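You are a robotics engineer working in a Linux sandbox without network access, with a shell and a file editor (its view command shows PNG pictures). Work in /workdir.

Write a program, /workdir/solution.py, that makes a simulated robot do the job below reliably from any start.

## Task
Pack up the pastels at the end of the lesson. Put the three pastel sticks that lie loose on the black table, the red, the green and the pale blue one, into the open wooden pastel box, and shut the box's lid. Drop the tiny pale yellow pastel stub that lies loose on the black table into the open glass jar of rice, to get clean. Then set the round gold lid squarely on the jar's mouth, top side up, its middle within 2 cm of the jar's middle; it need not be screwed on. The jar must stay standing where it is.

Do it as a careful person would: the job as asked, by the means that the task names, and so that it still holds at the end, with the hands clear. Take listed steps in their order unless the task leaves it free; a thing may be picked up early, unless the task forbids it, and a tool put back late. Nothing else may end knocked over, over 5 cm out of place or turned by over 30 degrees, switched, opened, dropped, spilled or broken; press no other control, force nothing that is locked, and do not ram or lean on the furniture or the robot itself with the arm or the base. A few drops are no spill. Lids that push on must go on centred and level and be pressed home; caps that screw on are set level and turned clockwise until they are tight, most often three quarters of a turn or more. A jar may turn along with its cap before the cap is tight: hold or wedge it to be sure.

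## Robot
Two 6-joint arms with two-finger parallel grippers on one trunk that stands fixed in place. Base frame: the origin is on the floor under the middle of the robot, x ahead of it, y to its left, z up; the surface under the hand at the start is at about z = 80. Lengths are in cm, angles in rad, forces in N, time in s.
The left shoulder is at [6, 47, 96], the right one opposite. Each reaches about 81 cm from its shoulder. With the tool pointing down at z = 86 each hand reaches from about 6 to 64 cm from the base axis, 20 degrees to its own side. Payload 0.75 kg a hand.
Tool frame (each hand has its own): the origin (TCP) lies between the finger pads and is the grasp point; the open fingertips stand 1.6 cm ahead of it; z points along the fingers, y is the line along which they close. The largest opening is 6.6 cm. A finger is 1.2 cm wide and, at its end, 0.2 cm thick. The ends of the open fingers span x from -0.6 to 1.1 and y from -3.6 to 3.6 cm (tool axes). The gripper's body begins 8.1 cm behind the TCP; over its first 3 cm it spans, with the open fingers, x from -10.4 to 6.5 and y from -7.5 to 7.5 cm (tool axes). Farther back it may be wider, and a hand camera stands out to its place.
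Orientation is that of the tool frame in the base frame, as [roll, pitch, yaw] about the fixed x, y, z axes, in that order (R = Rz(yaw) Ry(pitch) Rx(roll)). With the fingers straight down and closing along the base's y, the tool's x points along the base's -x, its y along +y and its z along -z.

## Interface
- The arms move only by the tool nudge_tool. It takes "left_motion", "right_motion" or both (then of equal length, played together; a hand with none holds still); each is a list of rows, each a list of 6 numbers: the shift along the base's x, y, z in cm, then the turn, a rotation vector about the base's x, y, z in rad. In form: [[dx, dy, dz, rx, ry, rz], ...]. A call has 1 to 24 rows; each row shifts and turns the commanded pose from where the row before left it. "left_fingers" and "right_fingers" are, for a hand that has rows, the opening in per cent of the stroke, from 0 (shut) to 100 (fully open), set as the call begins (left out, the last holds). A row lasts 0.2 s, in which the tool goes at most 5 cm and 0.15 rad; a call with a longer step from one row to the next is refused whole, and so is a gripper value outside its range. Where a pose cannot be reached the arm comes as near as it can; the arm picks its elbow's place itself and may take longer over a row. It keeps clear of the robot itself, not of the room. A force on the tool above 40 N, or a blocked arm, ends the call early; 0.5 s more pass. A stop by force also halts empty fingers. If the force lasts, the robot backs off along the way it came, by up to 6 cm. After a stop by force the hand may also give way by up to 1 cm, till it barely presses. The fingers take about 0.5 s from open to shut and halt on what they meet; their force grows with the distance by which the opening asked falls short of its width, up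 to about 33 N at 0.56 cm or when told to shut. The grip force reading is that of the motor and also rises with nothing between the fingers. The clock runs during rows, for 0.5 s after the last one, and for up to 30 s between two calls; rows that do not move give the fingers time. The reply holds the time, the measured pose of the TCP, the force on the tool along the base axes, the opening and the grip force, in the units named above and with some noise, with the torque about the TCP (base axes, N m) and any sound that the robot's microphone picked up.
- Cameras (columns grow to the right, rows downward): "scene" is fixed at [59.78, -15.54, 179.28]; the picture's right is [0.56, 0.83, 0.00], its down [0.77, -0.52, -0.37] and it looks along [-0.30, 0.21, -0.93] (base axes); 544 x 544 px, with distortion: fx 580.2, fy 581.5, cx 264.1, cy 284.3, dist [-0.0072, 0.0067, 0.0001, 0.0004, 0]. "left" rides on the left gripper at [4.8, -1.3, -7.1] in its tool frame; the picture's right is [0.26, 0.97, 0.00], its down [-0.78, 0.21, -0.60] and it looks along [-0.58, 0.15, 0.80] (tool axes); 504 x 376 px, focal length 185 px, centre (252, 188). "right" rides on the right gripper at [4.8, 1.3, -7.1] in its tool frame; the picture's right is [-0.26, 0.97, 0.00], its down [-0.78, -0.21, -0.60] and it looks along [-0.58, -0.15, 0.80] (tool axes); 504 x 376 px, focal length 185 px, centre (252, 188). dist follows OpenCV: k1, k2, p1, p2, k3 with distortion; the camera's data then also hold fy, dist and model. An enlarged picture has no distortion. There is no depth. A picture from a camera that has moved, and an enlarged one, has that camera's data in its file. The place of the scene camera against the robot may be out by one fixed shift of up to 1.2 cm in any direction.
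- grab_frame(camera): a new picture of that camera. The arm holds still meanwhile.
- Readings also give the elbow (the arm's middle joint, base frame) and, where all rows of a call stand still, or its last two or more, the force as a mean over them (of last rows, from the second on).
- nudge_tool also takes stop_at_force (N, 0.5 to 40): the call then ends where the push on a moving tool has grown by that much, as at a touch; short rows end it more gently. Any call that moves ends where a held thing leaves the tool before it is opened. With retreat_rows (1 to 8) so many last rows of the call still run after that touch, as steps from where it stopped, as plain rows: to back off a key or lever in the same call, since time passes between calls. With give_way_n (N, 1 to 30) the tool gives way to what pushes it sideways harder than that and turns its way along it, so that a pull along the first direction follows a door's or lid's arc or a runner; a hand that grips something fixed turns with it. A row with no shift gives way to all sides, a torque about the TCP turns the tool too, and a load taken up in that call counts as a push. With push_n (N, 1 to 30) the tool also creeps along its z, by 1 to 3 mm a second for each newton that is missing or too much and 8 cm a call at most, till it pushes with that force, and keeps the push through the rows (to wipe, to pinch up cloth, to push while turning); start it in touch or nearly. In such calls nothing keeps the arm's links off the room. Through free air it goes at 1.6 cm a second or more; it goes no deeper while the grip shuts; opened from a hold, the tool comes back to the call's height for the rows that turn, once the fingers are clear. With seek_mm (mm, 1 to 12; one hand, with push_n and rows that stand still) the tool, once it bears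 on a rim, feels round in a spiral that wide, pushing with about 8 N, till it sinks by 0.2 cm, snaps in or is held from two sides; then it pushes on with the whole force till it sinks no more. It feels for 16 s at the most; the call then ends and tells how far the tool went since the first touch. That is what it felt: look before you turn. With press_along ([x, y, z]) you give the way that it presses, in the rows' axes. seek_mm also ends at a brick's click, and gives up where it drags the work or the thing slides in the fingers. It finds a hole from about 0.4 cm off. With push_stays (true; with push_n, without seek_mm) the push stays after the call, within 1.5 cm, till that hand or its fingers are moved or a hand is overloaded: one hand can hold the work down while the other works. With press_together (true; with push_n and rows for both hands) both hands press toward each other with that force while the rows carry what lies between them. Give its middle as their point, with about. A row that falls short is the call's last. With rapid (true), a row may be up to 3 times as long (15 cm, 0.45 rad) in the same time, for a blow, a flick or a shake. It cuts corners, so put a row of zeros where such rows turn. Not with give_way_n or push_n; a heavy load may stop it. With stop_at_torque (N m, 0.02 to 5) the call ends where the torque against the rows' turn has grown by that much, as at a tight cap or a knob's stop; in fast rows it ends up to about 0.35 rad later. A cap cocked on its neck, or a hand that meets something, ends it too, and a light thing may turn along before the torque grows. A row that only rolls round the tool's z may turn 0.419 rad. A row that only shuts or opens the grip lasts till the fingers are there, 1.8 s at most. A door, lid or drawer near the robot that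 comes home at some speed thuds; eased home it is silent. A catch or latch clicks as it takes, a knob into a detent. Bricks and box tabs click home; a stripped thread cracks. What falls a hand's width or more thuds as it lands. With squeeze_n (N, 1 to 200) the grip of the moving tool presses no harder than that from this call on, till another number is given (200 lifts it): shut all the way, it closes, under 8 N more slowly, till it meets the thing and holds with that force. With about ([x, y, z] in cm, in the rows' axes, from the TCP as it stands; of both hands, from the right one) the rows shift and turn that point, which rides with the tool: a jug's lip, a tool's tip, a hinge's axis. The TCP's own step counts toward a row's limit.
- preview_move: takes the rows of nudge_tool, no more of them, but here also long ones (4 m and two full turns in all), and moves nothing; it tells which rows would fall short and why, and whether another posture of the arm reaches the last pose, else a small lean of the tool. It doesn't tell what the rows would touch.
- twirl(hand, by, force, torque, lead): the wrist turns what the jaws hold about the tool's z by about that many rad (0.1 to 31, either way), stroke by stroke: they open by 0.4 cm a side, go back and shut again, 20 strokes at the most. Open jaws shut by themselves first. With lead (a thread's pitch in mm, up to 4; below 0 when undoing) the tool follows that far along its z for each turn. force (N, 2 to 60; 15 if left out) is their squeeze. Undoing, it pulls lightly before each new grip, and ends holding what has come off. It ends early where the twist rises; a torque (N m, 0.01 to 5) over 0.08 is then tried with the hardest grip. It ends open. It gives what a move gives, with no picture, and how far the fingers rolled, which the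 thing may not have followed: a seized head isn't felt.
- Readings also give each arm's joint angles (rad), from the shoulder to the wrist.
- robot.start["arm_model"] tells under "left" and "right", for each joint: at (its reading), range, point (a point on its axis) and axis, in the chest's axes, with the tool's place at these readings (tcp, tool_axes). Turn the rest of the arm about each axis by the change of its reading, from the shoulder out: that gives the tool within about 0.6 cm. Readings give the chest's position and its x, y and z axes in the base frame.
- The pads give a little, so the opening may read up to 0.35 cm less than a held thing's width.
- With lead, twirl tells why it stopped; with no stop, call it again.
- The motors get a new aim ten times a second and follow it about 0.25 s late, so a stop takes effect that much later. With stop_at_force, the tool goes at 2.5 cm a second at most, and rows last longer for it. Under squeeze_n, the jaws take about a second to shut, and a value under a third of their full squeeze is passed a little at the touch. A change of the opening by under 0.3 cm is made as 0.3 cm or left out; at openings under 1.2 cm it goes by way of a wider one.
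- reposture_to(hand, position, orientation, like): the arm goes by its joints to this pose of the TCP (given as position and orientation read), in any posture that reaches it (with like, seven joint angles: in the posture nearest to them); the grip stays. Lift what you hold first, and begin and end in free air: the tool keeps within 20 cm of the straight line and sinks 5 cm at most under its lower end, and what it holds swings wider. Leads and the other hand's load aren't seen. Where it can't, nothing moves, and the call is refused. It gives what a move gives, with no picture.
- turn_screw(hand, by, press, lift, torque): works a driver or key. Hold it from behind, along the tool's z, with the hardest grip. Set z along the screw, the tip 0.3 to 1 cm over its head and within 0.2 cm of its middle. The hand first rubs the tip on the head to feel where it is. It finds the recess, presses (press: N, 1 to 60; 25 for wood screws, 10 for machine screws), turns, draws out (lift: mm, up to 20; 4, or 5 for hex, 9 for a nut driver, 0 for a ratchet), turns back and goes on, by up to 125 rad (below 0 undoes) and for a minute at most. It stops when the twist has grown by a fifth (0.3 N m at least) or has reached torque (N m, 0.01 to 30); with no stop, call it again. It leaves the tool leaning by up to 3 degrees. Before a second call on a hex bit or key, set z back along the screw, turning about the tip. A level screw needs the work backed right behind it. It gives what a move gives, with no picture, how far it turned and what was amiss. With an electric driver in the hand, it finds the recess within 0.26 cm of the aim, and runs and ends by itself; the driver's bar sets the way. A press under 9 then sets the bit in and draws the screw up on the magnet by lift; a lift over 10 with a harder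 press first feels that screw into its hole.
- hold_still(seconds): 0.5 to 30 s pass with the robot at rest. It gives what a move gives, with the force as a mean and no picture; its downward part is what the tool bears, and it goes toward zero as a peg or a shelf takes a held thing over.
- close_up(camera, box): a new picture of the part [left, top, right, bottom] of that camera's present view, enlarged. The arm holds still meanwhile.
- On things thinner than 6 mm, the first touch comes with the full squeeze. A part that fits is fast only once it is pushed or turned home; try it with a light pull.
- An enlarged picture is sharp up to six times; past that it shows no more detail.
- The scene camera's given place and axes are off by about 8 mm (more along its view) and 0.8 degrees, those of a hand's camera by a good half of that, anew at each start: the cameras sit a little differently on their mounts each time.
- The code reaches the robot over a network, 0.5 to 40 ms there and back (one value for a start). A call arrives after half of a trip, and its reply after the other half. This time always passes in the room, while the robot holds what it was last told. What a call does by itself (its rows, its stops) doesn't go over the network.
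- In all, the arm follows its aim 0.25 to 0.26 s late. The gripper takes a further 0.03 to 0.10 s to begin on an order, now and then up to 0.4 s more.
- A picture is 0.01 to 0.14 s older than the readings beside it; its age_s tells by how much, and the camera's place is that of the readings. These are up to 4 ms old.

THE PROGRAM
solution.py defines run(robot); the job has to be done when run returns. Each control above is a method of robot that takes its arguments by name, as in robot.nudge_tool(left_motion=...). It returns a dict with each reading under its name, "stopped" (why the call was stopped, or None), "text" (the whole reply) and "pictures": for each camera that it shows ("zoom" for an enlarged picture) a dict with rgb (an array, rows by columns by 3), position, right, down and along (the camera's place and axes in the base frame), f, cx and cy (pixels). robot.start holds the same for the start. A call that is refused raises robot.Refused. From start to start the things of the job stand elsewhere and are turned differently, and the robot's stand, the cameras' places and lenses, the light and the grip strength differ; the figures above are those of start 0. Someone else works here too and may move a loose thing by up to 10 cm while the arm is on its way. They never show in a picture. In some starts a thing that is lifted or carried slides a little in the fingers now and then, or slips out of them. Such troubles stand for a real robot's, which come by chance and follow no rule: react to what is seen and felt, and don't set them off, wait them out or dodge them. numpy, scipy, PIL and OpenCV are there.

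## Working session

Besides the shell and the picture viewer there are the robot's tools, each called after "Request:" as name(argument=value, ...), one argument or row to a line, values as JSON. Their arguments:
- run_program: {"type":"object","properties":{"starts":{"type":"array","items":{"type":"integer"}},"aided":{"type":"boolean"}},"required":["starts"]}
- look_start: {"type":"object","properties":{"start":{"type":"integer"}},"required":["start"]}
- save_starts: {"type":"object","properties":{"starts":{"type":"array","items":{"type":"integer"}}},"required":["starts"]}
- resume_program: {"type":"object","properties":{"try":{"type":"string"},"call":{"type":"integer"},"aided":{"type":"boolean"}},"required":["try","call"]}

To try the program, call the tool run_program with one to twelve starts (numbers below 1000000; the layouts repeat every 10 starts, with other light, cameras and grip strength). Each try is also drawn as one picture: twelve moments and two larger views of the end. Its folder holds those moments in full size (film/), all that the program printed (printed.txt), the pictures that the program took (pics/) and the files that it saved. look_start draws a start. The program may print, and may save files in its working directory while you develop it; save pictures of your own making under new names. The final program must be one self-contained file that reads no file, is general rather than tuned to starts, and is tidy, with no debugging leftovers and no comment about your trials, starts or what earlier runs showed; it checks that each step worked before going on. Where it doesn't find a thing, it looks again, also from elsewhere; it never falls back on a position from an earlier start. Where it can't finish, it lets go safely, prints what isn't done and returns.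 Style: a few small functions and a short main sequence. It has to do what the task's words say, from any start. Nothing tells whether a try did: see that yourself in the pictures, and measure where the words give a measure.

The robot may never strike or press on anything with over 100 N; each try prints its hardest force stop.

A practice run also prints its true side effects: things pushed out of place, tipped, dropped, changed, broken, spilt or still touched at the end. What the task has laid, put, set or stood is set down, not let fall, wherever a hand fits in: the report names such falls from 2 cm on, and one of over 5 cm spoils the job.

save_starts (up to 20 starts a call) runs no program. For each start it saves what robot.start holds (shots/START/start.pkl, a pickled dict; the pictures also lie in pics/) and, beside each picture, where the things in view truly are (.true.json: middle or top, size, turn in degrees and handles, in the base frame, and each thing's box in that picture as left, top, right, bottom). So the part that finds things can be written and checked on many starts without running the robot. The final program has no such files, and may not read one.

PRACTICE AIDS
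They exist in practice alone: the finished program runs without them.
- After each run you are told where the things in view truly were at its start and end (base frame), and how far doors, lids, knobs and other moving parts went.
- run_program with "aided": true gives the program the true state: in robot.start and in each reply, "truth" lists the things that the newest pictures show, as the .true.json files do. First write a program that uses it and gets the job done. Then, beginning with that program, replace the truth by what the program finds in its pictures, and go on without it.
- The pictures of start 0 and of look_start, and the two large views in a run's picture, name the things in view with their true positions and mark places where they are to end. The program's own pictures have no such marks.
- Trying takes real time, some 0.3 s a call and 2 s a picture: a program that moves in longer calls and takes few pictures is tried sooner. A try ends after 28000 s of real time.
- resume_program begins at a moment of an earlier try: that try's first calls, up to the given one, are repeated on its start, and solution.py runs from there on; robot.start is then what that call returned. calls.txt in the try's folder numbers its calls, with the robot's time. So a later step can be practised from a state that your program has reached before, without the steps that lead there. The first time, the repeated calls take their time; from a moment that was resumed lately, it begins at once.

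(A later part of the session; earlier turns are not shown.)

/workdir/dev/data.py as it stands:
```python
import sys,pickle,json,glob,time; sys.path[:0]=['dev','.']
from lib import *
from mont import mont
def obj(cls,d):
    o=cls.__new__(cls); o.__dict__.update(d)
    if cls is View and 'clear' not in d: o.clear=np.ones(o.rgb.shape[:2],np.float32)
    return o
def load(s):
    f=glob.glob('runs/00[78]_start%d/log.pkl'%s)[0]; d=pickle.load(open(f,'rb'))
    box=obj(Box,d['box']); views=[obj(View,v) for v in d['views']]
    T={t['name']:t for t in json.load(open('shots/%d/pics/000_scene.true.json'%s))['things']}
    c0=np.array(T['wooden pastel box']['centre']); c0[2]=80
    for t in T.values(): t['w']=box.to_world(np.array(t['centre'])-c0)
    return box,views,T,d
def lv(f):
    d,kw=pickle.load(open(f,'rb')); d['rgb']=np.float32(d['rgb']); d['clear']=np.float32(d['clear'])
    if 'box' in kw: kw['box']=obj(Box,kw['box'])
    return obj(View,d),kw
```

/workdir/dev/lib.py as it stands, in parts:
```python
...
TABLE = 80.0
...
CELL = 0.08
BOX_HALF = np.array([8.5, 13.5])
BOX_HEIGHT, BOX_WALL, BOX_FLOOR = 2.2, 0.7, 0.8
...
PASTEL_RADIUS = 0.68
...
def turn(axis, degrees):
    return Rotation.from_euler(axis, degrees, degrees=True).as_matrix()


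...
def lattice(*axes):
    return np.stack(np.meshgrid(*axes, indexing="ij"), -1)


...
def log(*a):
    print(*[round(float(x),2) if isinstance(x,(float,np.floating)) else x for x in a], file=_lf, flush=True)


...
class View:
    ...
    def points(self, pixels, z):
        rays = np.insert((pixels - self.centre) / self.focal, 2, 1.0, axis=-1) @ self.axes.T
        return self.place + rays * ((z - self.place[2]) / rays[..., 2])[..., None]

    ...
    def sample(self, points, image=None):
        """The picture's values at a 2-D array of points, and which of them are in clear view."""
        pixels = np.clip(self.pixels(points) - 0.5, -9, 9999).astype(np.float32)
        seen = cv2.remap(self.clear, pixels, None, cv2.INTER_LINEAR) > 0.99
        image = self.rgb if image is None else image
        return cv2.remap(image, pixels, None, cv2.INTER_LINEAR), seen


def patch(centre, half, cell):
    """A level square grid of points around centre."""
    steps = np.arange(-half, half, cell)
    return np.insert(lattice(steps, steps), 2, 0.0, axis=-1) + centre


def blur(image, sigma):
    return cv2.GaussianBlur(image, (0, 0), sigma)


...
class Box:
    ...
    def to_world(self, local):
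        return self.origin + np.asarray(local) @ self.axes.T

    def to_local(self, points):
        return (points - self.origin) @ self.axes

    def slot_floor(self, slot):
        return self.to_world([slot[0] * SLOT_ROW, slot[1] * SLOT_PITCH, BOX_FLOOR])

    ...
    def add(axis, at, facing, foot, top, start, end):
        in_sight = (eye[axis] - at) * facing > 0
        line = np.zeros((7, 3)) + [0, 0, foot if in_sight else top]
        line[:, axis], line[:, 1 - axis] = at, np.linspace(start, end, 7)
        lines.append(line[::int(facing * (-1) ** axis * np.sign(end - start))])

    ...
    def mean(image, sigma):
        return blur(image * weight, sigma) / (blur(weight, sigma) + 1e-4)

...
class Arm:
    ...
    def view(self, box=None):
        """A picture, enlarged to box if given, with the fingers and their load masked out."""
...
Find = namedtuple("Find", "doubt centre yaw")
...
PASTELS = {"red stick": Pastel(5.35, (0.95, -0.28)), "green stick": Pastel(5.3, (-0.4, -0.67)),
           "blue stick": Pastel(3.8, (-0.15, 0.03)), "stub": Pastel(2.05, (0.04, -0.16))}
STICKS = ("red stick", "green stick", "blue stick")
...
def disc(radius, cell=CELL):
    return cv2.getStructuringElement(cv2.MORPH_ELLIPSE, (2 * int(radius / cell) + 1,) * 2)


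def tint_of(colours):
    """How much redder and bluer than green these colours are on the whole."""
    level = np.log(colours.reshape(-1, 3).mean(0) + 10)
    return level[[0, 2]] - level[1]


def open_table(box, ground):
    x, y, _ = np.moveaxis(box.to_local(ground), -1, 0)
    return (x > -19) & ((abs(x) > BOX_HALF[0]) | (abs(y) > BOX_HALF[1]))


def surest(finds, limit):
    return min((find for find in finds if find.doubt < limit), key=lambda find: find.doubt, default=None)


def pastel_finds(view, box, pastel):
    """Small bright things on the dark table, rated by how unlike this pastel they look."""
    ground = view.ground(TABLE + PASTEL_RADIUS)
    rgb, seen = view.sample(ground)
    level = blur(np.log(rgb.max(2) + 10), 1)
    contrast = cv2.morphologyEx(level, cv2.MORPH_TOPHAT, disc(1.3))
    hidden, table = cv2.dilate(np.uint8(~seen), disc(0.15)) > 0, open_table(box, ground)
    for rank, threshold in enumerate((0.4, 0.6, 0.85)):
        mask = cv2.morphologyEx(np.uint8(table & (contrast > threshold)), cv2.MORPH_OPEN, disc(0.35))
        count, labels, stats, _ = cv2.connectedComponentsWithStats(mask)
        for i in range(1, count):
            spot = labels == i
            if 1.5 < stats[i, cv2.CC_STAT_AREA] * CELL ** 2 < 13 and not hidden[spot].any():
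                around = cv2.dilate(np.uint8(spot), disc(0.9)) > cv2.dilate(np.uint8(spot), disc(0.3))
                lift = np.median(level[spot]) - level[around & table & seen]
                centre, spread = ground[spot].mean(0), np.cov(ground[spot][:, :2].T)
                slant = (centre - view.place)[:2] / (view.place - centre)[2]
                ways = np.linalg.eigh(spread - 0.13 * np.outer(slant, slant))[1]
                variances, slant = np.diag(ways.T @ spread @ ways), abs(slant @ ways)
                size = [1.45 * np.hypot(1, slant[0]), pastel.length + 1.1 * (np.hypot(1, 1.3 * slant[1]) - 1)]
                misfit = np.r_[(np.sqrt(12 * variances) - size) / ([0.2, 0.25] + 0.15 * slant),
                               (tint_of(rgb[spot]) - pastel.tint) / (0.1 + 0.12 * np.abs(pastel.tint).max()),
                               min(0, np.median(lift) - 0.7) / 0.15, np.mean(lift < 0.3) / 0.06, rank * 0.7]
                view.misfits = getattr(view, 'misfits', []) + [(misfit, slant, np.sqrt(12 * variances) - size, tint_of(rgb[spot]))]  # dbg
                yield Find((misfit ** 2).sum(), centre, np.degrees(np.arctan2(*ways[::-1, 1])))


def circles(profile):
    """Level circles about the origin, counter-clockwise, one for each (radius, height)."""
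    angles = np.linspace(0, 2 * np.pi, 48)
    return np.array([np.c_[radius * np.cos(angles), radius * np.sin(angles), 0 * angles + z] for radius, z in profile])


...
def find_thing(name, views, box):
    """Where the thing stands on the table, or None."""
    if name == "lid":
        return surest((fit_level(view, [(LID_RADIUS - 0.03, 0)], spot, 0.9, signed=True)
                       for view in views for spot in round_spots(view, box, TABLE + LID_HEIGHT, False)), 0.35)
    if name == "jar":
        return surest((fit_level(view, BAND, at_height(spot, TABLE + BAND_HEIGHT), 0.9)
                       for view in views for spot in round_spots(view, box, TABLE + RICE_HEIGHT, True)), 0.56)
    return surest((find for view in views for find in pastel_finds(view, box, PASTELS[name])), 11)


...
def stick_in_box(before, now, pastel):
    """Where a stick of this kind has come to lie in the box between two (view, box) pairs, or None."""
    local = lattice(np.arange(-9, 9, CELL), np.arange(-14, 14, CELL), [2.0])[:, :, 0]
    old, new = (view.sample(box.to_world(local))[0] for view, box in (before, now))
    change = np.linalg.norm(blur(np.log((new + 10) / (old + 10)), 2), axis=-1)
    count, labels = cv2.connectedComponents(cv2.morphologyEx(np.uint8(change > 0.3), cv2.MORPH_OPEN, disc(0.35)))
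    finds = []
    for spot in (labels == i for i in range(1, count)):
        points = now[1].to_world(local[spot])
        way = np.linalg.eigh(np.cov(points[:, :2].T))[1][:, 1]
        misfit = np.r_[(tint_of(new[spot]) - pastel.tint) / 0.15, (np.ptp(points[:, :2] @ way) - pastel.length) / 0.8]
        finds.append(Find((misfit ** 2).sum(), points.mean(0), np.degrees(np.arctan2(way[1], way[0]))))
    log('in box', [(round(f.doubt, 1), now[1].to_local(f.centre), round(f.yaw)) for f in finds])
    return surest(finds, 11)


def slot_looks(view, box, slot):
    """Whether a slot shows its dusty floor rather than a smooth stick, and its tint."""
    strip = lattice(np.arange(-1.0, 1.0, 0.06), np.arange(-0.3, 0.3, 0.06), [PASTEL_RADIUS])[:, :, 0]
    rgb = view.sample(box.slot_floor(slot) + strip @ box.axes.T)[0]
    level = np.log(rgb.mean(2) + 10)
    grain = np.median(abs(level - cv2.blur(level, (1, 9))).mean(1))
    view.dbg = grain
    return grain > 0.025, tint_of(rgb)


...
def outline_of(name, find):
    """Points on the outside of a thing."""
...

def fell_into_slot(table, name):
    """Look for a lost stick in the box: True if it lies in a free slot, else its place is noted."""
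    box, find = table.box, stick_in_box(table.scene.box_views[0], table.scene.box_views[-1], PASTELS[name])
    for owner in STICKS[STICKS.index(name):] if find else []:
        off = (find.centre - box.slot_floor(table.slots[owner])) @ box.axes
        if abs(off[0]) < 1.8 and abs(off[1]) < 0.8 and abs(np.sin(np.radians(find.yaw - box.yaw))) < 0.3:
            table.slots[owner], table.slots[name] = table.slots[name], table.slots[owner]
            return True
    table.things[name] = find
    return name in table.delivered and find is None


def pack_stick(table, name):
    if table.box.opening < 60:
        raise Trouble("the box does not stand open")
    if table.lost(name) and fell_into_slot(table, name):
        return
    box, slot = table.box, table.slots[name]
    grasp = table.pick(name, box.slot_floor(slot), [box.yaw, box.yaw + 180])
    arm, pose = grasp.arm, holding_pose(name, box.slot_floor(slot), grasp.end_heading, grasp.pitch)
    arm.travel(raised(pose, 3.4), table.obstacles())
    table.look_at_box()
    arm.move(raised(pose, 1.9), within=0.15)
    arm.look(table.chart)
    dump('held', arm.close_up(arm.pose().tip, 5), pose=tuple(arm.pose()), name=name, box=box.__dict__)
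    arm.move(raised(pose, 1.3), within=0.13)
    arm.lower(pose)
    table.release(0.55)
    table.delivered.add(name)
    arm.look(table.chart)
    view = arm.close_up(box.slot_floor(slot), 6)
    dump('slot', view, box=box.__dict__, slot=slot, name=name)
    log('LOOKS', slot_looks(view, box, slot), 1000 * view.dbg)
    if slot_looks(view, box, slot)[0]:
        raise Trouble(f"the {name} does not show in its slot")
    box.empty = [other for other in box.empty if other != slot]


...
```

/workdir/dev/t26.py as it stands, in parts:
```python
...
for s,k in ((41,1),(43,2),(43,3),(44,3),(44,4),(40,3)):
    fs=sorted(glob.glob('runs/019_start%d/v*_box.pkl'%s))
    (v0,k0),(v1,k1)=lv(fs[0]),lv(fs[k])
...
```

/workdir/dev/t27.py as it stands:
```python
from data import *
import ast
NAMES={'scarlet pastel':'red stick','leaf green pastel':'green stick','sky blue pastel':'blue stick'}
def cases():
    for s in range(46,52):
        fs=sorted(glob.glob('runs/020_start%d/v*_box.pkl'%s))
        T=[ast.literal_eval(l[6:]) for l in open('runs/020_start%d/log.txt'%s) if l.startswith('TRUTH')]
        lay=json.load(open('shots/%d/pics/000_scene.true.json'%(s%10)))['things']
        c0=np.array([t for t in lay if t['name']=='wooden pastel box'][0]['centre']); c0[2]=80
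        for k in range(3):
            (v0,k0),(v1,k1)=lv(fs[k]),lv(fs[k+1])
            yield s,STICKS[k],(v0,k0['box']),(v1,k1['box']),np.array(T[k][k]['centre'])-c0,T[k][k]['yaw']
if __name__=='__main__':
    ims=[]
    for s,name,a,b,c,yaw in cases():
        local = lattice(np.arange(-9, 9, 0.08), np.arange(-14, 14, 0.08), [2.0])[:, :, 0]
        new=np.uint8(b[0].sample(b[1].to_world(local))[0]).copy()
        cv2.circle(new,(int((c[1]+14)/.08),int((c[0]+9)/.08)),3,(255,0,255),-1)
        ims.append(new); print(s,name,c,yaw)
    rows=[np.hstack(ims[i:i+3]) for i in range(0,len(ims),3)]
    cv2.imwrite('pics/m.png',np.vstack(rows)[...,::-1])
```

View /workdir/pics/m.png

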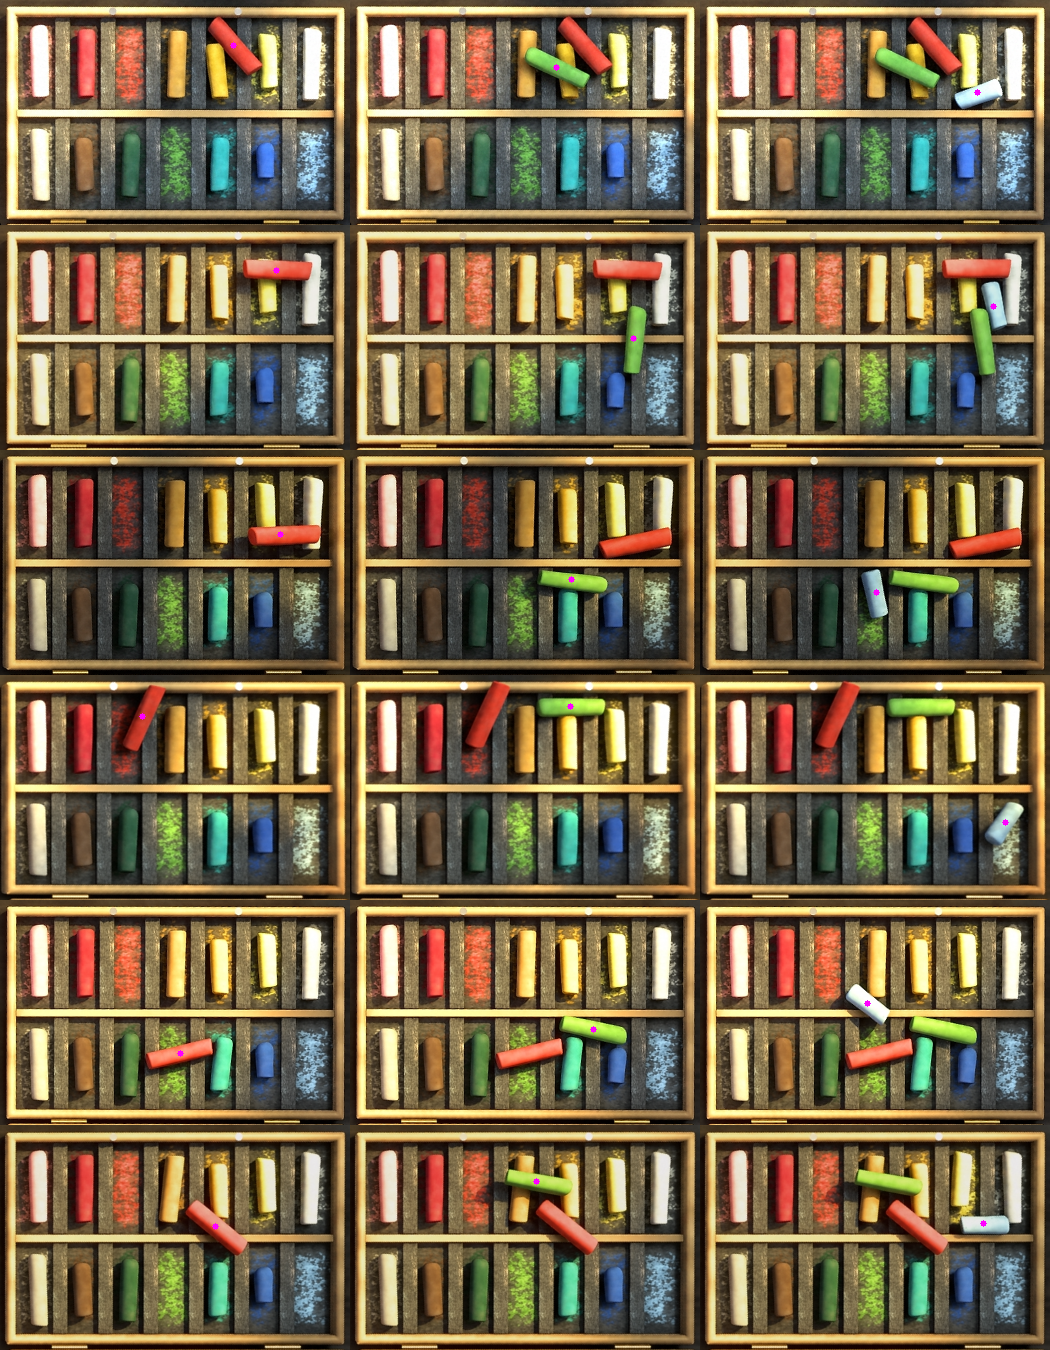

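```bash
cd /workdir; cat > dev/t28.py <<'E'
from t27 import *
def stick_in_box(before, now, pastel):
    """Where a stick of this kind has come to lie in the box between two (view, box) pairs, or None."""
    local = lattice(np.arange(-10, 9, CELL), np.arange(-15, 15, CELL), [2.2])[:, :, 0]
    old, new = (blur(np.log(view.sample(box.to_world(local))[0] + 10), 1) for view, box in (before, now))
    off = np.linalg.norm(new[..., ::2] - new[..., 1:2] - pastel.tint, axis=-1) / (0.2 + 0.4 * np.abs(pastel.tint).max())
    marks = np.float32((off < 1) & (np.linalg.norm(new - old, axis=-1) > 0.2) & (new.max(2) > np.percentile(new.max(2), 55)))
    finds = []
    for yaw in range(0, 180, 6):
        shape = np.float32((abs(patch(0, 3, CELL) @ turn("z", yaw))[..., :2] < [pastel.length / 2, 0.55]).all(-1))
        cover = cv2.filter2D(marks, -1, shape / shape.sum())
        finds.append(Find(1 - cover.max(), now[1].to_world(local.reshape(-1, 3)[cover.argmax()]), now[1].yaw + yaw))
    return surest(finds, 1.1), marks
ims=[]
for s,name,a,b,c,yaw in cases():
    t=time.time()
    f,m=stick_in_box(a,b,PASTELS[name]); ims.append(np.uint8(m*255))
    oth=[round(stick_in_box(a,b,PASTELS[n])[0].doubt,2) for n in STICKS if n!=name]
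    print(s,name,round(f.doubt,2),(b[1].to_local(f.centre)-c)[:2],round((f.yaw-b[1].yaw-yaw+90)%180-90),oth,round(time.time()-t,2))
rows=[np.hstack(ims[i:i+3]) for i in range(0,len(ims),3)]
cv2.imwrite('pics/m.png',np.vstack(rows))
for s in range(40,46):
    fs=sorted(glob.glob('runs/019_start%d/v*_box.pkl'%s))
    for k in range(1,len(fs)):
        (v0,k0),(v1,k1)=lv(fs[0]),lv(fs[k])
        print(s,k,[(round(f.doubt,2),k1['box'].to_local(f.centre)[:2].round(1).tolist(),round(f.yaw-k1['box'].yaw)) for f in (stick_in_box((v0,k0['box']),(v1,k1['box']),PASTELS[n])[0] for n in STICKS)])
E
python3 dev/t28.py
```

```text
46 red stick 0.03 [-0.12  0.06] 1 [np.float32(0.87), np.float32(0.13)] 0.71
46 green stick 0.03 [-0.08 -0.06] 1 [np.float32(0.9), np.float32(0.98)] 0.68
46 blue stick 0.02 [0. 0.] -1 [np.float32(0.97), np.float32(0.96)] 0.64
47 red stick 0.05 [0.04 0.02] 2 [np.float32(0.09), np.float32(0.92)] 0.69
47 green stick 0.04 [0.06 0.06] 0 [np.float32(1.0), np.float32(0.92)] 0.67
47 blue stick 0.08 [-0.22  0.06] 1 [np.float32(0.77), np.float32(0.5)] 0.7
48 red stick 0.0 [-0.12  0.04] -2 [np.float32(0.88), np.float32(0.39)] 0.72
48 green stick 0.0 [-0.04  0.1 ] 3 [np.float32(0.11), np.float32(0.96)] 0.69
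48 blue stick 0.02 [ 0.   -0.14] 0 [np.float32(0.97), np.float32(0.85)] 0.7
49 red stick 0.0 [0.02 0.  ] -4 [np.float32(0.96), np.float32(0.43)] 0.72
49 green stick 0.03 [-0.06  0.04] 0 [np.float32(0.11), np.float32(1.0)] 0.67
49 blue stick 0.22 [-0.32 -0.2 ] 3 [np.float32(0.98), np.float32(0.98)] 0.64
50 red stick 0.02 [-0.1  -0.12] -2 [np.float32(0.75), np.float32(1.0)] 0.75
50 green stick 0.04 [-0.12 -0.02] 0 [np.float32(0.98), np.float32(1.0)] 0.74
50 blue stick 0.05 [-0.02 -0.08] 2 [np.float32(0.98), np.float32(0.98)] 0.73
51 red stick 0.13 [0.18 0.04] 4 [np.float32(0.96), np.float32(1.0)] 0.74
51 green stick 0.09 [-0.06  0.18] -1 [np.float32(0.57), np.float32(1.0)] 0.66
51 blue stick 0.03 [-0.02  0.06] -1 [np.float32(1.0), np.float32(0.92)] 0.68
40 1 [(np.float32(0.34), [-3.8, -3.4], 12), (np.float32(1.0), [-10.0, -15.0], 0), (np.float32(1.0), [-10.0, -15.0], 0)]
40 2 [(np.float32(0.34), [-3.9, -3.5], 6), (np.float32(0.99), [3.4, 3.3], 6), (np.float32(1.0), [-10.0, -15.0], 0)]
40 3 [(np.float32(0.33), [-3.9, -3.5], 6), (np.float32(0.22), [3.8, 0.1], 0), (np.float32(0.25), [3.2, 11.6], 12)]
41 1 [(np.float32(0.31), [-4.0, -3.9], 6), (np.float32(0.23), [3.8, -0.0], 0), (np.float32(0.18), [-3.3, 8.8], 66)]
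41 2 [(np.float32(0.31), [-4.0, -3.8], 6), (np.float32(0.23), [3.8, -0.0], 0), (np.float32(0.18), [-3.3, 8.8], 66)]
41 3 [(np.float32(0.31), [-4.1, -3.8], 6), (np.float32(0.23), [3.8, -0.0], 0), (np.float32(0.18), [-3.3, 8.8], 66)]
41 4 [(np.float32(0.31), [-4.1, -3.8], 6), (np.float32(0.23), [3.8, -0.0], 0), (np.float32(0.18), [-3.3, 8.8], 66)]
41 5 [(np.float32(0.31), [-4.1, -3.8], 6), (np.float32(0.23), [3.8, -0.0], 0), (np.float32(0.18), [-3.3, 8.8], 66)]
41 6 [(np.float32(0.31), [-4.0, -3.8], 6), (np.float32(0.24), [3.8, -0.0], 0), (np.float32(0.18), [-3.3, 8.8], 66)]
42 1 [(np.float32(0.08), [-4.3, -3.6], 0), (np.float32(0.61), [2.8, -3.6], 174), (np.float32(0.0), [3.5, 10.1], 0)]
42 2 [(np.float32(0.08), [-4.3, -3.6], 0), (np.float32(0.19), [3.7, -0.0], 0), (np.float32(0.07), [3.7, 11.2], 0)]
43 1 [(np.float32(0.07), [-4.2, -3.8], 0), (np.float32(0.84), [1.9, -1.1], 174), (np.float32(0.84), [5.2, -10.2], 156)]
43 2 [(np.float32(0.07), [-4.2, -3.9], 0), (np.float32(0.15), [3.5, 0.0], 0), (np.float32(0.03), [-7.0, 8.0], 90)]
43 3 [(np.float32(0.08), [-4.2, -3.9], 0), (np.float32(0.14), [3.5, 0.0], 0), (np.float32(0.01), [-6.7, 7.8], 84)]
43 4 [(np.float32(0.08), [-4.2, -4.0], 0), (np.float32(0.15), [3.5, 0.0], 0), (np.float32(0.0), [-6.7, 7.8], 84)]
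43 5 [(np.float32(0.08), [-4.2, -4.0], 0), (np.float32(0.16), [3.5, 0.0], 0), (np.float32(0.0), [-6.7, 7.8], 84)]
43 6 [(np.float32(0.08), [-4.2, -3.9], 0), (np.float32(0.16), [3.5, 0.0], 0), (np.float32(0.0), [-6.7, 7.8], 84)]
44 1 [(np.float32(1.0), [-10.0, -15.0], 0), (np.float32(1.0), [-10.0, -15.0], 0), (np.float32(1.0), [-10.0, -15.0], 0)]
44 2 [(np.float32(0.08), [-4.0, -3.6], 0), (np.float32(0.26), [4.0, 0.5], 6), (np.float32(1.0), [-10.0, -15.0], 0)]
44 3 [(np.float32(0.08), [-4.1, -3.6], 0), (np.float32(0.27), [4.1, 0.5], 6), (np.float32(0.16), [-1.3, 12.4], 48)]
44 4 [(np.float32(0.09), [-3.9, -3.2], 0), (np.float32(0.34), [3.9, 0.4], 6), (np.float32(0.21), [-1.4, 11.3], 138)]
45 1 [(np.float32(0.47), [-4.1, -4.0], 6), (np.float32(0.11), [3.1, 0.6], 0), (np.float32(0.71), [4.2, 10.0], 168)]
45 2 [(np.float32(0.48), [-4.1, -4.0], 6), (np.float32(0.11), [3.1, 0.6], 0), (np.float32(0.72), [5.7, 8.6], 108)]
```

```bash
cd /workdir; cat > dev/t29.py <<'E'
from t27 import *
def stick_in_box(before, now, pastel):
    local = lattice(np.arange(-10, 9, CELL), np.arange(-15, 15, CELL), [2.2])[:, :, 0]
    old, new = (blur(np.log(view.sample(box.to_world(local))[0] + 10), 1) for view, box in (before, now))
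    off = np.linalg.norm(new[..., ::2] - new[..., 1:2] - pastel.tint, axis=-1) / (0.2 + 0.4 * np.abs(pastel.tint).max())
    marks = np.float32((off < 1) & (np.linalg.norm(new - old, axis=-1) > 0.2) & (new.max(2) > np.percentile(new.max(2), 55)))
    return np.uint8(np.clip(np.exp(old)-10,0,255)),np.uint8(np.clip(np.exp(new)-10,0,255)),np.uint8(marks*255)[...,None].repeat(3,2)
ims=[]
for s,name,a,b,c,yaw in cases():
    for q,n1,n2 in ((46,'red stick','blue stick'),(47,'red stick','green stick'),(48,'red stick','blue stick'),(47,'blue stick','green stick')):
        if (s,name)==(q,n1): ims+=stick_in_box(a,b,PASTELS[n2])
fs=sorted(glob.glob('runs/019_start45/v*_box.pkl'))
(v0,k0),(v1,k1)=lv(fs[0]),lv(fs[1])
ims+=stick_in_box((v0,k0['box']),(v1,k1['box']),PASTELS['red stick'])
rows=[np.hstack(ims[i:i+3]) for i in range(0,len(ims),3)]
cv2.imwrite('pics/m.png',np.vstack(rows)[...,::-1])
E
python3 dev/t29.py
```

```text
(no output)
```

View /workdir/pics/m.png

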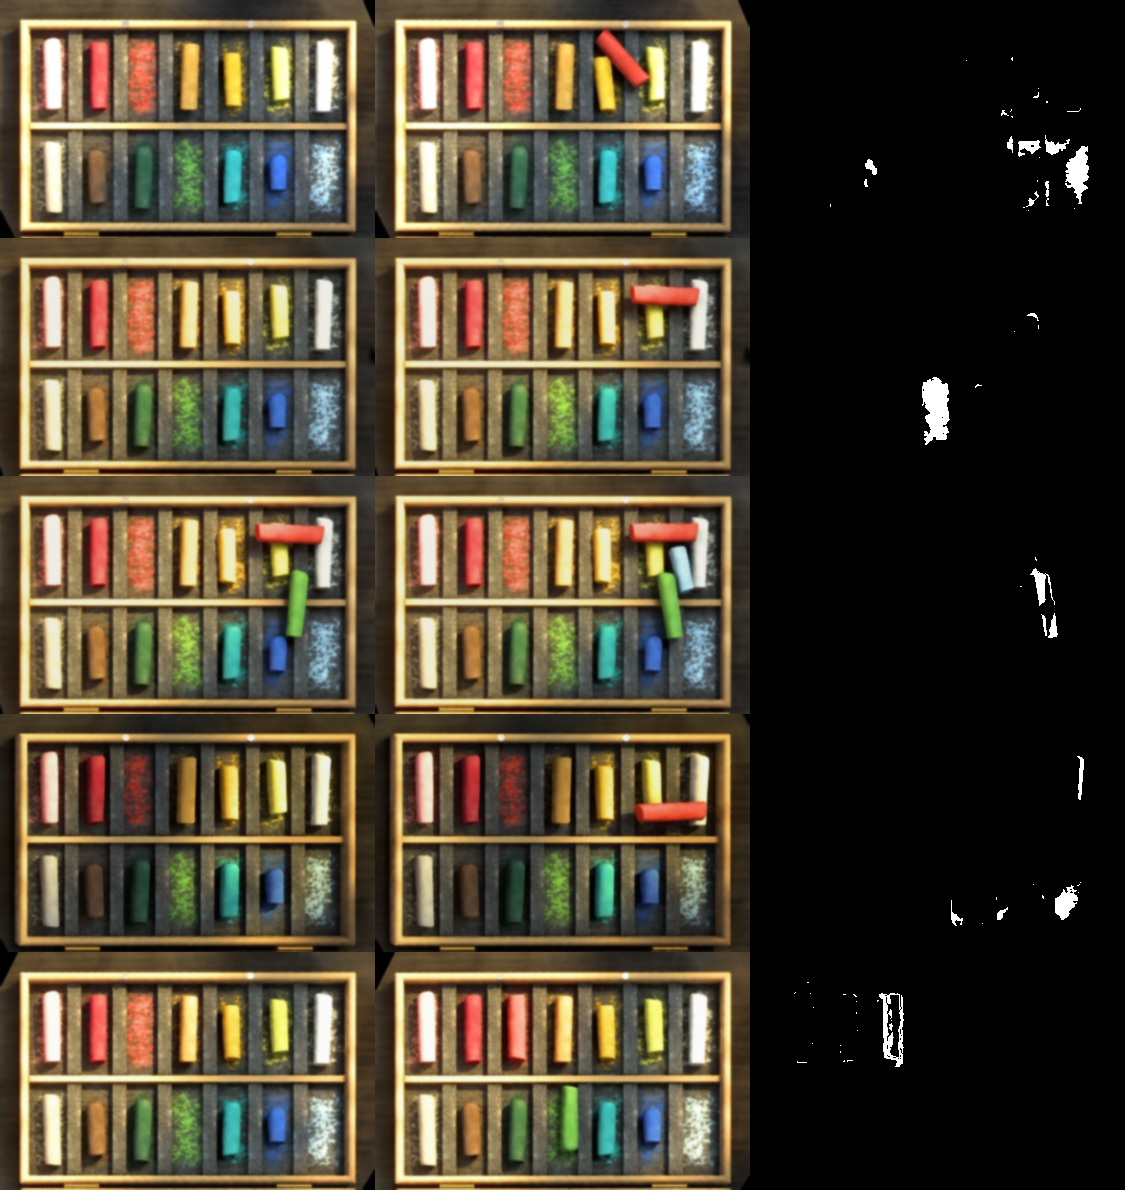

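```bash
cd /workdir; cat > dev/t28.py <<'E'
from t27 import *
def stick_in_box(before, now, pastel):
    """Where a stick of this kind has come to lie in the box between two (view, box) pairs, or None."""
    local = lattice(np.arange(-10, 9, CELL), np.arange(-15, 15, CELL), [BOX_HEIGHT])[:, :, 0]

    def marks(view, box):
        level = np.log(view.sample(box.to_world(local))[0] + 10)
        off = np.linalg.norm(blur(level[..., ::2] - level[..., 1:2], 1) - pastel.tint, axis=-1)
        bright = level.max(2)
        smooth = blur(abs(bright - blur(bright, 1.2)), 1.2) < float(sys.argv[1])
        return np.float32((off < 0.2 + 0.4 * np.abs(pastel.tint).max()) & smooth & (bright > np.percentile(bright, 60)))

    new, finds = marks(*now) - marks(*before), []
    for yaw in range(0, 180, 6):
        shape = np.float32((abs(patch(0, 3, CELL) @ turn("z", yaw))[..., :2] < [pastel.length / 2 - 0.3, 0.35]).all(-1))
        cover = cv2.filter2D(new, -1, shape / shape.sum())
        finds.append(Find(1 - cover.max(), now[1].to_world(local.reshape(-1, 3)[cover.argmax()]), now[1].yaw + yaw))
    return surest(finds, 2.1), new
ims=[]
for s,name,a,b,c,yaw in cases():
    t=time.time()
    f,m=stick_in_box(a,b,PASTELS[name]); ims.append(np.uint8(m*127+128))
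    oth=[round(float(stick_in_box(a,b,PASTELS[n])[0].doubt),2) for n in STICKS if n!=name]
    print(s,name,round(f.doubt,2),(b[1].to_local(f.centre)-c)[:2],round((f.yaw-b[1].yaw-yaw+90)%180-90),oth,round(time.time()-t,2))
rows=[np.hstack(ims[i:i+3]) for i in range(0,len(ims),3)]
cv2.imwrite('pics/m.png',np.vstack(rows))
for s in range(40,46):
    fs=sorted(glob.glob('runs/019_start%d/v*_box.pkl'%s))
    for k in range(1,min(4,len(fs))):
        (v0,k0),(v1,k1)=lv(fs[0]),lv(fs[k])
        print(s,k,[(round(float(f.doubt),2),k1['box'].to_local(f.centre)[:2].round(1).tolist(),round(f.yaw-k1['box'].yaw)) for f in (stick_in_box((v0,k0['box']),(v1,k1['box']),PASTELS[n])[0] for n in STICKS)])
E
python3 dev/t28.py 0.025
```

```text
46 red stick 0.06 [0.04 0.06] 1 [0.92, 0.79] 0.7
46 green stick 0.11 [-0.16 -0.06] 1 [0.97, 0.97] 0.63
46 blue stick 0.07 [0.   0.08] -1 [0.95, 0.96] 0.63
47 red stick 0.03 [-0.12  0.18] 2 [0.92, 0.84] 0.63
47 green stick 0.03 [-0.02  0.06] 0 [0.99, 0.64] 0.64
47 blue stick 0.18 [-0.14  0.06] 1 [0.82, 0.63] 0.65
48 red stick 0.03 [-0.2   0.44] -2 [0.94, 0.62] 0.67
48 green stick 0.18 [0.04 0.1 ] 3 [0.18, 0.9] 0.63
48 blue stick 0.05 [ 0.   -0.22] 0 [0.96, 0.96] 0.62
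49 red stick 0.06 [-0.14  0.08] -4 [0.99, 0.83] 0.63
49 green stick 0.03 [-0.06  0.04] 0 [0.12, 0.96] 0.71
49 blue stick 0.13 [-0.24  0.04] 9 [0.98, 0.98] 0.7
50 red stick 0.06 [-0.18  0.04] -2 [0.94, 0.98] 0.65
50 green stick 0.09 [-0.12 -0.02] 0 [1.0, 1.0] 0.67
50 blue stick 0.1 [-0.18  0.  ] 2 [0.97, 0.97] 0.66
51 red stick 0.29 [0.02 0.12] 4 [0.98, 0.98] 0.66
51 green stick 0.2 [-0.06  0.58] -1 [0.79, 0.99] 0.7
51 blue stick 0.02 [-0.1  -0.02] -1 [0.98, 0.93] 0.69
40 1 [(0.57, [-3.8, -3.4], 6), (0.96, [4.4, -3.3], 0), (0.98, [-5.0, 3.6], 0)]
40 2 [(0.57, [-3.8, -3.4], 6), (0.95, [4.0, -3.4], 0), (0.98, [4.2, -10.6], 18)]
40 3 [(0.57, [-3.9, -3.3], 6), (0.03, [3.8, 0.1], 0), (0.11, [3.3, 11.5], 12)]
41 1 [(0.53, [-4.1, -3.7], 0), (0.07, [3.8, 0.0], 0), (0.2, [-3.3, 8.9], 60)]
41 2 [(0.53, [-4.1, -3.7], 0), (0.07, [3.8, 0.0], 0), (0.2, [-3.3, 8.9], 60)]
41 3 [(0.53, [-4.1, -3.7], 0), (0.07, [3.8, 0.0], 0), (0.2, [-3.3, 8.9], 60)]
42 1 [(0.06, [-4.4, -3.6], 0), (0.31, [4.2, -3.7], 0), (0.58, [-4.6, 7.2], 0)]
42 2 [(0.06, [-4.5, -3.6], 0), (0.08, [3.6, -0.0], 0), (0.05, [3.7, 11.0], 0)]
43 1 [(0.09, [-4.3, -3.8], 0), (0.98, [2.1, -3.7], 0), (0.66, [5.0, -11.0], 0)]
43 2 [(0.08, [-4.3, -3.8], 0), (0.14, [3.5, -0.0], 0), (0.01, [-7.0, 8.0], 90)]
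43 3 [(0.07, [-4.3, -3.8], 0), (0.11, [3.4, -0.0], 0), (0.08, [-6.7, 7.9], 78)]
44 1 [(0.98, [-3.8, -3.2], 174), (0.97, [3.8, -3.2], 174), (0.98, [-7.0, 11.3], 0)]
44 2 [(0.22, [-4.1, -3.6], 0), (0.09, [4.0, 0.4], 6), (0.98, [-5.9, -11.4], 0)]
44 3 [(0.22, [-4.2, -3.6], 0), (0.1, [3.9, 0.4], 6), (0.13, [-1.4, 12.4], 42)]
45 1 [(0.78, [-4.2, -4.0], 0), (0.13, [3.1, 0.6], 0), (0.95, [6.1, -11.5], 78)]
45 2 [(0.78, [-4.2, -4.0], 0), (0.11, [3.1, 0.6], 0), (0.95, [6.1, -11.5], 78)]
```

```bash
cd /workdir; python3 - <<'E'
import re
p='src/g_find.py'; s=open(p).read()
a=s.index('def pastel_finds'); b=s.index('def circles')
s=s[:a]+'''def pastel_finds(view, box):
    """Small bright things on the dark table, each with the name of the pastel that it is most like."""
    ground = view.ground(TABLE + PASTEL_RADIUS)
    rgb, seen = view.sample(ground)
    level = blur(np.log(rgb.max(2) + 10), 1)
    contrast = cv2.morphologyEx(level, cv2.MORPH_TOPHAT, disc(1.3))
    hidden, table = cv2.dilate(np.uint8(~seen), disc(0.15)) > 0, open_table(box, ground)
    for rank, threshold in enumerate((0.4, 0.6, 0.85)):
        mask = cv2.morphologyEx(np.uint8(table & (contrast > threshold)), cv2.MORPH_OPEN, disc(0.35))
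        count, labels, stats, _ = cv2.connectedComponentsWithStats(mask)
        for i in range(1, count):
            spot = labels == i
            if 1.5 < stats[i, cv2.CC_STAT_AREA] * CELL ** 2 < 13 and not hidden[spot].any():
                around = cv2.dilate(np.uint8(spot), disc(0.9)) > cv2.dilate(np.uint8(spot), disc(0.3))
                lift = np.median(level[spot]) - level[around & table & seen]
                faint = np.square([min(0, np.median(lift) - 0.7) / 0.15, np.mean(lift < 0.3) / 0.06, rank * 0.7]).sum()
                name, find = likest_pastel(view, ground[spot], tint_of(rgb[spot]))
                yield name, find._replace(doubt=find.doubt + faint)


def likest_pastel(view, points, tint):
    """Which pastel would best cover these points in the view with this tint, and how it would lie."""
    centre, spread = points.mean(0), np.cov(points[:, :2].T)
    slant = (centre - view.place)[:2] / (view.place - centre)[2]
    ways = np.linalg.eigh(spread - 0.13 * np.outer(slant, slant))[1]
    variances, slant, doubts = np.diag(ways.T @ spread @ ways), abs(slant @ ways), {}
    for name, pastel in PASTELS.items():
        size = [1.45 * np.hypot(1, slant[0]), pastel.length + 1.1 * (np.hypot(1, 1.3 * slant[1]) - 1)]
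        doubts[name] = np.square([(np.sqrt(12 * variances) - size) / ([0.2, 0.25] + 0.15 * slant),
                                  (tint - pastel.tint) / (0.1 + 0.12 * np.abs(pastel.tint).max())]).sum()
    name = min(doubts, key=doubts.get)
    return name, Find(doubts[name], centre, np.degrees(np.arctan2(*ways[::-1, 1])))


'''+s[b:]
s=s.replace("return surest((find for view in views for find in pastel_finds(view, box, PASTELS[name])), 11)","return surest((find for view in views for kind, find in pastel_finds(view, box) if kind == name), 11)")
a=s.index('def stick_in_box'); b=s.index('def slot_looks')
s=s[:a]+'''def stick_in_box(before, now, pastel):
    """Where a stick of this kind has come to lie in the box between two (view, box) pairs, or None."""
    local = lattice(np.arange(-10, 9, CELL), np.arange(-15, 15, CELL), [BOX_HEIGHT])[:, :, 0]

    def marks(view, box):
        level = np.log(view.sample(box.to_world(local))[0] + 10)
        off = np.linalg.norm(blur(level[..., ::2] - level[..., 1:2], 1) - pastel.tint, axis=-1)
        smooth = blur(abs(level - blur(level, 1.2)).mean(2), 1.2) < 0.025
        bright = level.max(2) > np.percentile(level.max(2), 60)
        return np.float32(smooth & bright & (off < 0.2 + 0.4 * np.abs(pastel.tint).max()))

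    new, box, finds = marks(*now) - marks(*before), now[1], []
    for yaw in range(0, 180, 6):
        core = (abs(patch(0, 3, CELL) @ turn("z", yaw))[..., :2] < [pastel.length / 2 - 0.3, 0.35]).all(-1)
        cover = cv2.filter2D(new, -1, core / core.sum())
        finds.append(Find(1 - cover.max(), box.to_world(local.reshape(-1, 3)[cover.argmax()]), box.yaw + yaw))
    log('in box', surest(finds, 9))
    return surest(finds, 0.45)


'''+s[b:]
open(p,'w').write(s)
p='src/i_steps.py'; s=open(p).read()
a=s.index('def fell_into_slot'); b=s.index('def pack_stick')
s=s[:a]+'''def fell_into_box(table, name):
    """Whether a lost stick lies within the box's walls; if it lies on one, its place is noted."""
    box, slots = table.box, table.slots
    find = stick_in_box(table.scene.box_views[0], table.scene.box_views[-1], PASTELS[name])
    if find is None:
        return slots[name] not in box.empty
    if (abs(box.to_local(outline_of(name, find)))[:, :2] > BOX_HALF - BOX_WALL + 0.3).any():
        table.things[name] = find
        return False
    for later in STICKS[STICKS.index(name) + 1:]:
        if np.linalg.norm(find.centre - box.slot_floor(slots[later])) < 4.5:
            slots[later], slots[name] = slots[name], slots[later]
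    return True


'''+s[b:]
s=s.replace('fell_into_slot','fell_into_box').replace("    table.delivered.add(name)\n","")
open(p,'w').write(s)
E
./build.sh; cat > dev/t28.py <<'E'
from t27 import *
import lib
lib.log=lambda *a: None
_s=lib.surest; lib.surest=lambda f,l:_s(f,9)
for s,name,a,b,c,yaw in cases():
    f=stick_in_box(a,b,PASTELS[name])
    oth=[round(float(stick_in_box(a,b,PASTELS[n]).doubt),2) for n in STICKS if n!=name]
    print(s,name,round(f.doubt,2),(b[1].to_local(f.centre)-c)[:2],round((f.yaw-b[1].yaw-yaw+90)%180-90),oth,(abs(b[1].to_local(outline_of(name, f)))[:, :2] - (BOX_HALF - BOX_WALL)).max().round(2))
for s in range(40,46):
    fs=sorted(glob.glob('runs/019_start%d/v*_box.pkl'%s))
    for k in range(1,min(4,len(fs))):
        (v0,k0),(v1,k1)=lv(fs[0]),lv(fs[k])
        print(s,k,[(round(float(f.doubt),2),k1['box'].to_local(f.centre)[:2].round(1).tolist(),round(f.yaw-k1['box'].yaw)) for f in (stick_in_box((v0,k0['box']),(v1,k1['box']),PASTELS[n]) for n in STICKS)],k1['box'].empty)
E
python3 dev/t28.py; cat dev/t24.py dev/t25.py; ls runs/019_start4[02]/*capped*
```

```text
1425 solution.py
46 red stick 0.12 [-0.12 -0.1 ] 1 [0.93, 0.78] 0.2
46 green stick 0.13 [-0.08  0.02] 1 [0.97, 0.97] -2.38
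46 blue stick 0.07 [0.   0.08] -1 [0.92, 0.97] -2.49
47 red stick 0.11 [-0.12  0.1 ] 2 [0.93, 0.85] -1.55
47 green stick 0.03 [0.06 0.06] 0 [1.0, 0.64] -3.04
47 blue stick 0.18 [-0.14  0.06] 1 [0.83, 0.65] -2.13
48 red stick 0.08 [-0.04  0.44] -2 [0.95, 0.61] -1.28
48 green stick 0.2 [0.04 0.1 ] 3 [0.24, 0.9] -5.36
48 blue stick 0.13 [ 0.   -0.14] 0 [0.97, 0.95] -3.39
49 red stick 0.11 [0.1 0. ] -4 [0.99, 0.83] 0.54
49 green stick 0.03 [-0.06  0.04] 0 [0.08, 0.97] -0.51
49 blue stick 0.13 [-0.24  0.04] 9 [0.98, 0.98] -0.78
50 red stick 0.19 [-0.18 -0.04] -2 [0.94, 0.98] -3.41
50 green stick 0.11 [-0.12 -0.02] 0 [0.99, 0.99] -4.58
50 blue stick 0.1 [-0.1  0. ] 2 [0.97, 0.97] -5.29
51 red stick 0.51 [-0.14  0.12] 4 [0.99, 0.99] -4.6
51 green stick 0.24 [-0.14  0.26] -1 [0.82, 0.99] -1.89
51 blue stick 0.03 [-0.02 -0.02] -1 [0.98, 0.99] -2.22
40 1 [(0.36, [-3.9, -3.4], 6), (0.97, [4.4, -3.4], 0), (0.98, [-5.0, 3.6], 0)] [(1, 0), (1, 3)]
40 2 [(0.35, [-4.0, -3.4], 6), (0.95, [4.4, -3.4], 0), (0.98, [-4.2, 10.4], 0)] [(1, 0), (1, 3)]
40 3 [(0.35, [-4.0, -3.4], 6), (0.02, [3.8, 0.1], 0), (0.09, [3.2, 11.5], 12)] [(1, 3)]
41 1 [(0.39, [-3.7, -3.7], 0), (0.1, [3.8, 0.0], 0), (0.23, [-3.2, 9.0], 60)] [(-1, 2), (1, 3)]
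41 2 [(0.39, [-3.7, -3.6], 0), (0.1, [3.8, 0.0], 0), (0.22, [-3.2, 9.0], 60)] [(-1, 2), (1, 3)]
41 3 [(0.38, [-3.7, -3.6], 0), (0.1, [3.8, 0.0], 0), (0.23, [-3.3, 8.9], 60)] [(-1, 2), (1, 3)]
42 1 [(0.08, [-4.5, -3.6], 0), (0.33, [4.2, -3.7], 0), (0.59, [-4.5, 7.2], 0)] [(1, 0), (1, 3)]
42 2 [(0.09, [-4.5, -3.6], 0), (0.08, [3.6, -0.0], 0), (0.07, [3.7, 11.1], 0)] []
43 1 [(0.09, [-4.3, -3.7], 0), (0.98, [-5.8, 6.8], 0), (0.67, [5.0, -11.0], 0)] [(1, 0), (1, 3)]
43 2 [(0.1, [-4.3, -3.8], 0), (0.13, [3.5, -0.0], 0), (0.02, [-7.0, 8.0], 90)] [(1, 3)]
43 3 [(0.08, [-4.3, -3.8], 0), (0.13, [3.4, -0.0], 0), (0.07, [-6.7, 7.9], 78)] [(1, 3)]
44 1 [(0.98, [-4.5, -7.2], 168), (0.98, [4.8, -3.6], 168), (0.99, [-3.3, -11.0], 18)] [(-1, -1), (1, 0), (1, 3)]
44 2 [(0.06, [-4.2, -3.5], 0), (0.14, [4.0, 0.4], 6), (0.98, [-5.9, -11.4], 0)] [(1, 3)]
44 3 [(0.07, [-4.2, -3.5], 0), (0.13, [4.0, 0.4], 6), (0.15, [-1.4, 12.4], 48)] [(1, 3)]
45 1 [(0.67, [-4.6, -3.9], 0), (0.13, [3.0, 0.6], 0), (0.94, [5.8, -12.8], 0)] [(1, 0), (1, 3)]
45 2 [(0.67, [-4.6, -3.9], 0), (0.12, [3.0, 0.6], 0), (0.92, [5.8, -12.8], 0)] [(1, 0), (1, 3)]
from data import *
import lib
def rough(view,c):
    inner=circles([(r,0) for r in np.arange(0.3,2.6,0.05)])+c
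    level=blur(np.log(view.rgb.mean(2)+10),1)
    g=view.sample(inner,abs(level-blur(level,4)))[0]
    return np.array([np.percentile(g,95),g.mean(),np.median(view.sample(inner)[0])])*[100,100,1]
for s in (447,668,886,774,1010,331):
    for f in sorted(glob.glob('runs/018_start%d/v*_jar.pkl'%s)):
        v,kw=lv(f); near=kw['expected'][1]; p=np.degrees(np.arcsin(-kw['pose'][1][2,0]))
        t0=time.time(); a=fit_neck(v,near,1.5); t0=time.time()-t0
        lid=fit_lid(v,a.centre+2.45*UP)
        print(s,f[-12:-8],round(p),a.centre,round(1-a.doubt,2),lid[0] and rough(v,lid[0].centre),round(t0,1))
for f in sorted(glob.glob('runs/01[458]_start*/v*_capped.pkl'))[::2]+sorted(glob.glob('runs/017_start*/v*_ring.pkl'))[10:20]:
    v,kw=lv(f); lid=fit_lid(v,kw['jar']+2.45*UP)
    print(f[5:],lid[0] and (lid[0].centre-kw['jar'],round(lid[1]),rough(v,lid[0].centre)))
from data import *
import lib
def run(runs, r):
  out=[]
  for d in runs:
    fs=sorted(glob.glob(d+'/v*.pkl'))
    for i,f in enumerate(fs):
        if 'held' in f and 'jar' in fs[i-1]:
            vj,kj=lv(fs[i-1]); v,kw=lv(f)
            a=fit_neck(vj,kj['expected'][1],0.4).centre
            here=Pose(*kw['pose']); pitch=np.degrees(np.arcsin(-here.axes[2,0])); across=here.axes[:,1]
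            top = here.tip + LID_HEIGHT * UP - holding_pose("lid", np.zeros(3), 0, pitch).tip
            ways = np.array([np.r_[0.9 * np.cross(across, UP), 0, 0, 0], np.r_[0.9 * UP, 0, 0, 0], np.r_[0, 0, 0, 0.3 * across]])
            fit, support = fit_circles(v, [(r,0)], np.r_[top, 0, 0, 0], ways, 23)
            t={x['name']:x for x in kw['truth'][0]}
            true=np.array(t['jar lid']['centre']) - t['rice jar']['centre'] - [0, 0, 6.4 - 0.75]
            B=np.array([np.cross(across,UP),across,UP])
            e=B@(fit[:3]-a-1.45*UP-true); out.append(e)
            print(d[5:],round(pitch),e,np.degrees(B@fit[3:])[1].round(1),t['jar lid']['tilt'],round(support,2))
  print(r,np.mean(out,0),np.std(out,0))
for r in (3.0,3.05): run(sorted(glob.glob(sys.argv[1])),r)
runs/019_start40/v120_capped.pkl
runs/019_start40/v129_capped.pkl
runs/019_start42/v104_capped.pkl
runs/019_start42/v113_capped.pkl
```

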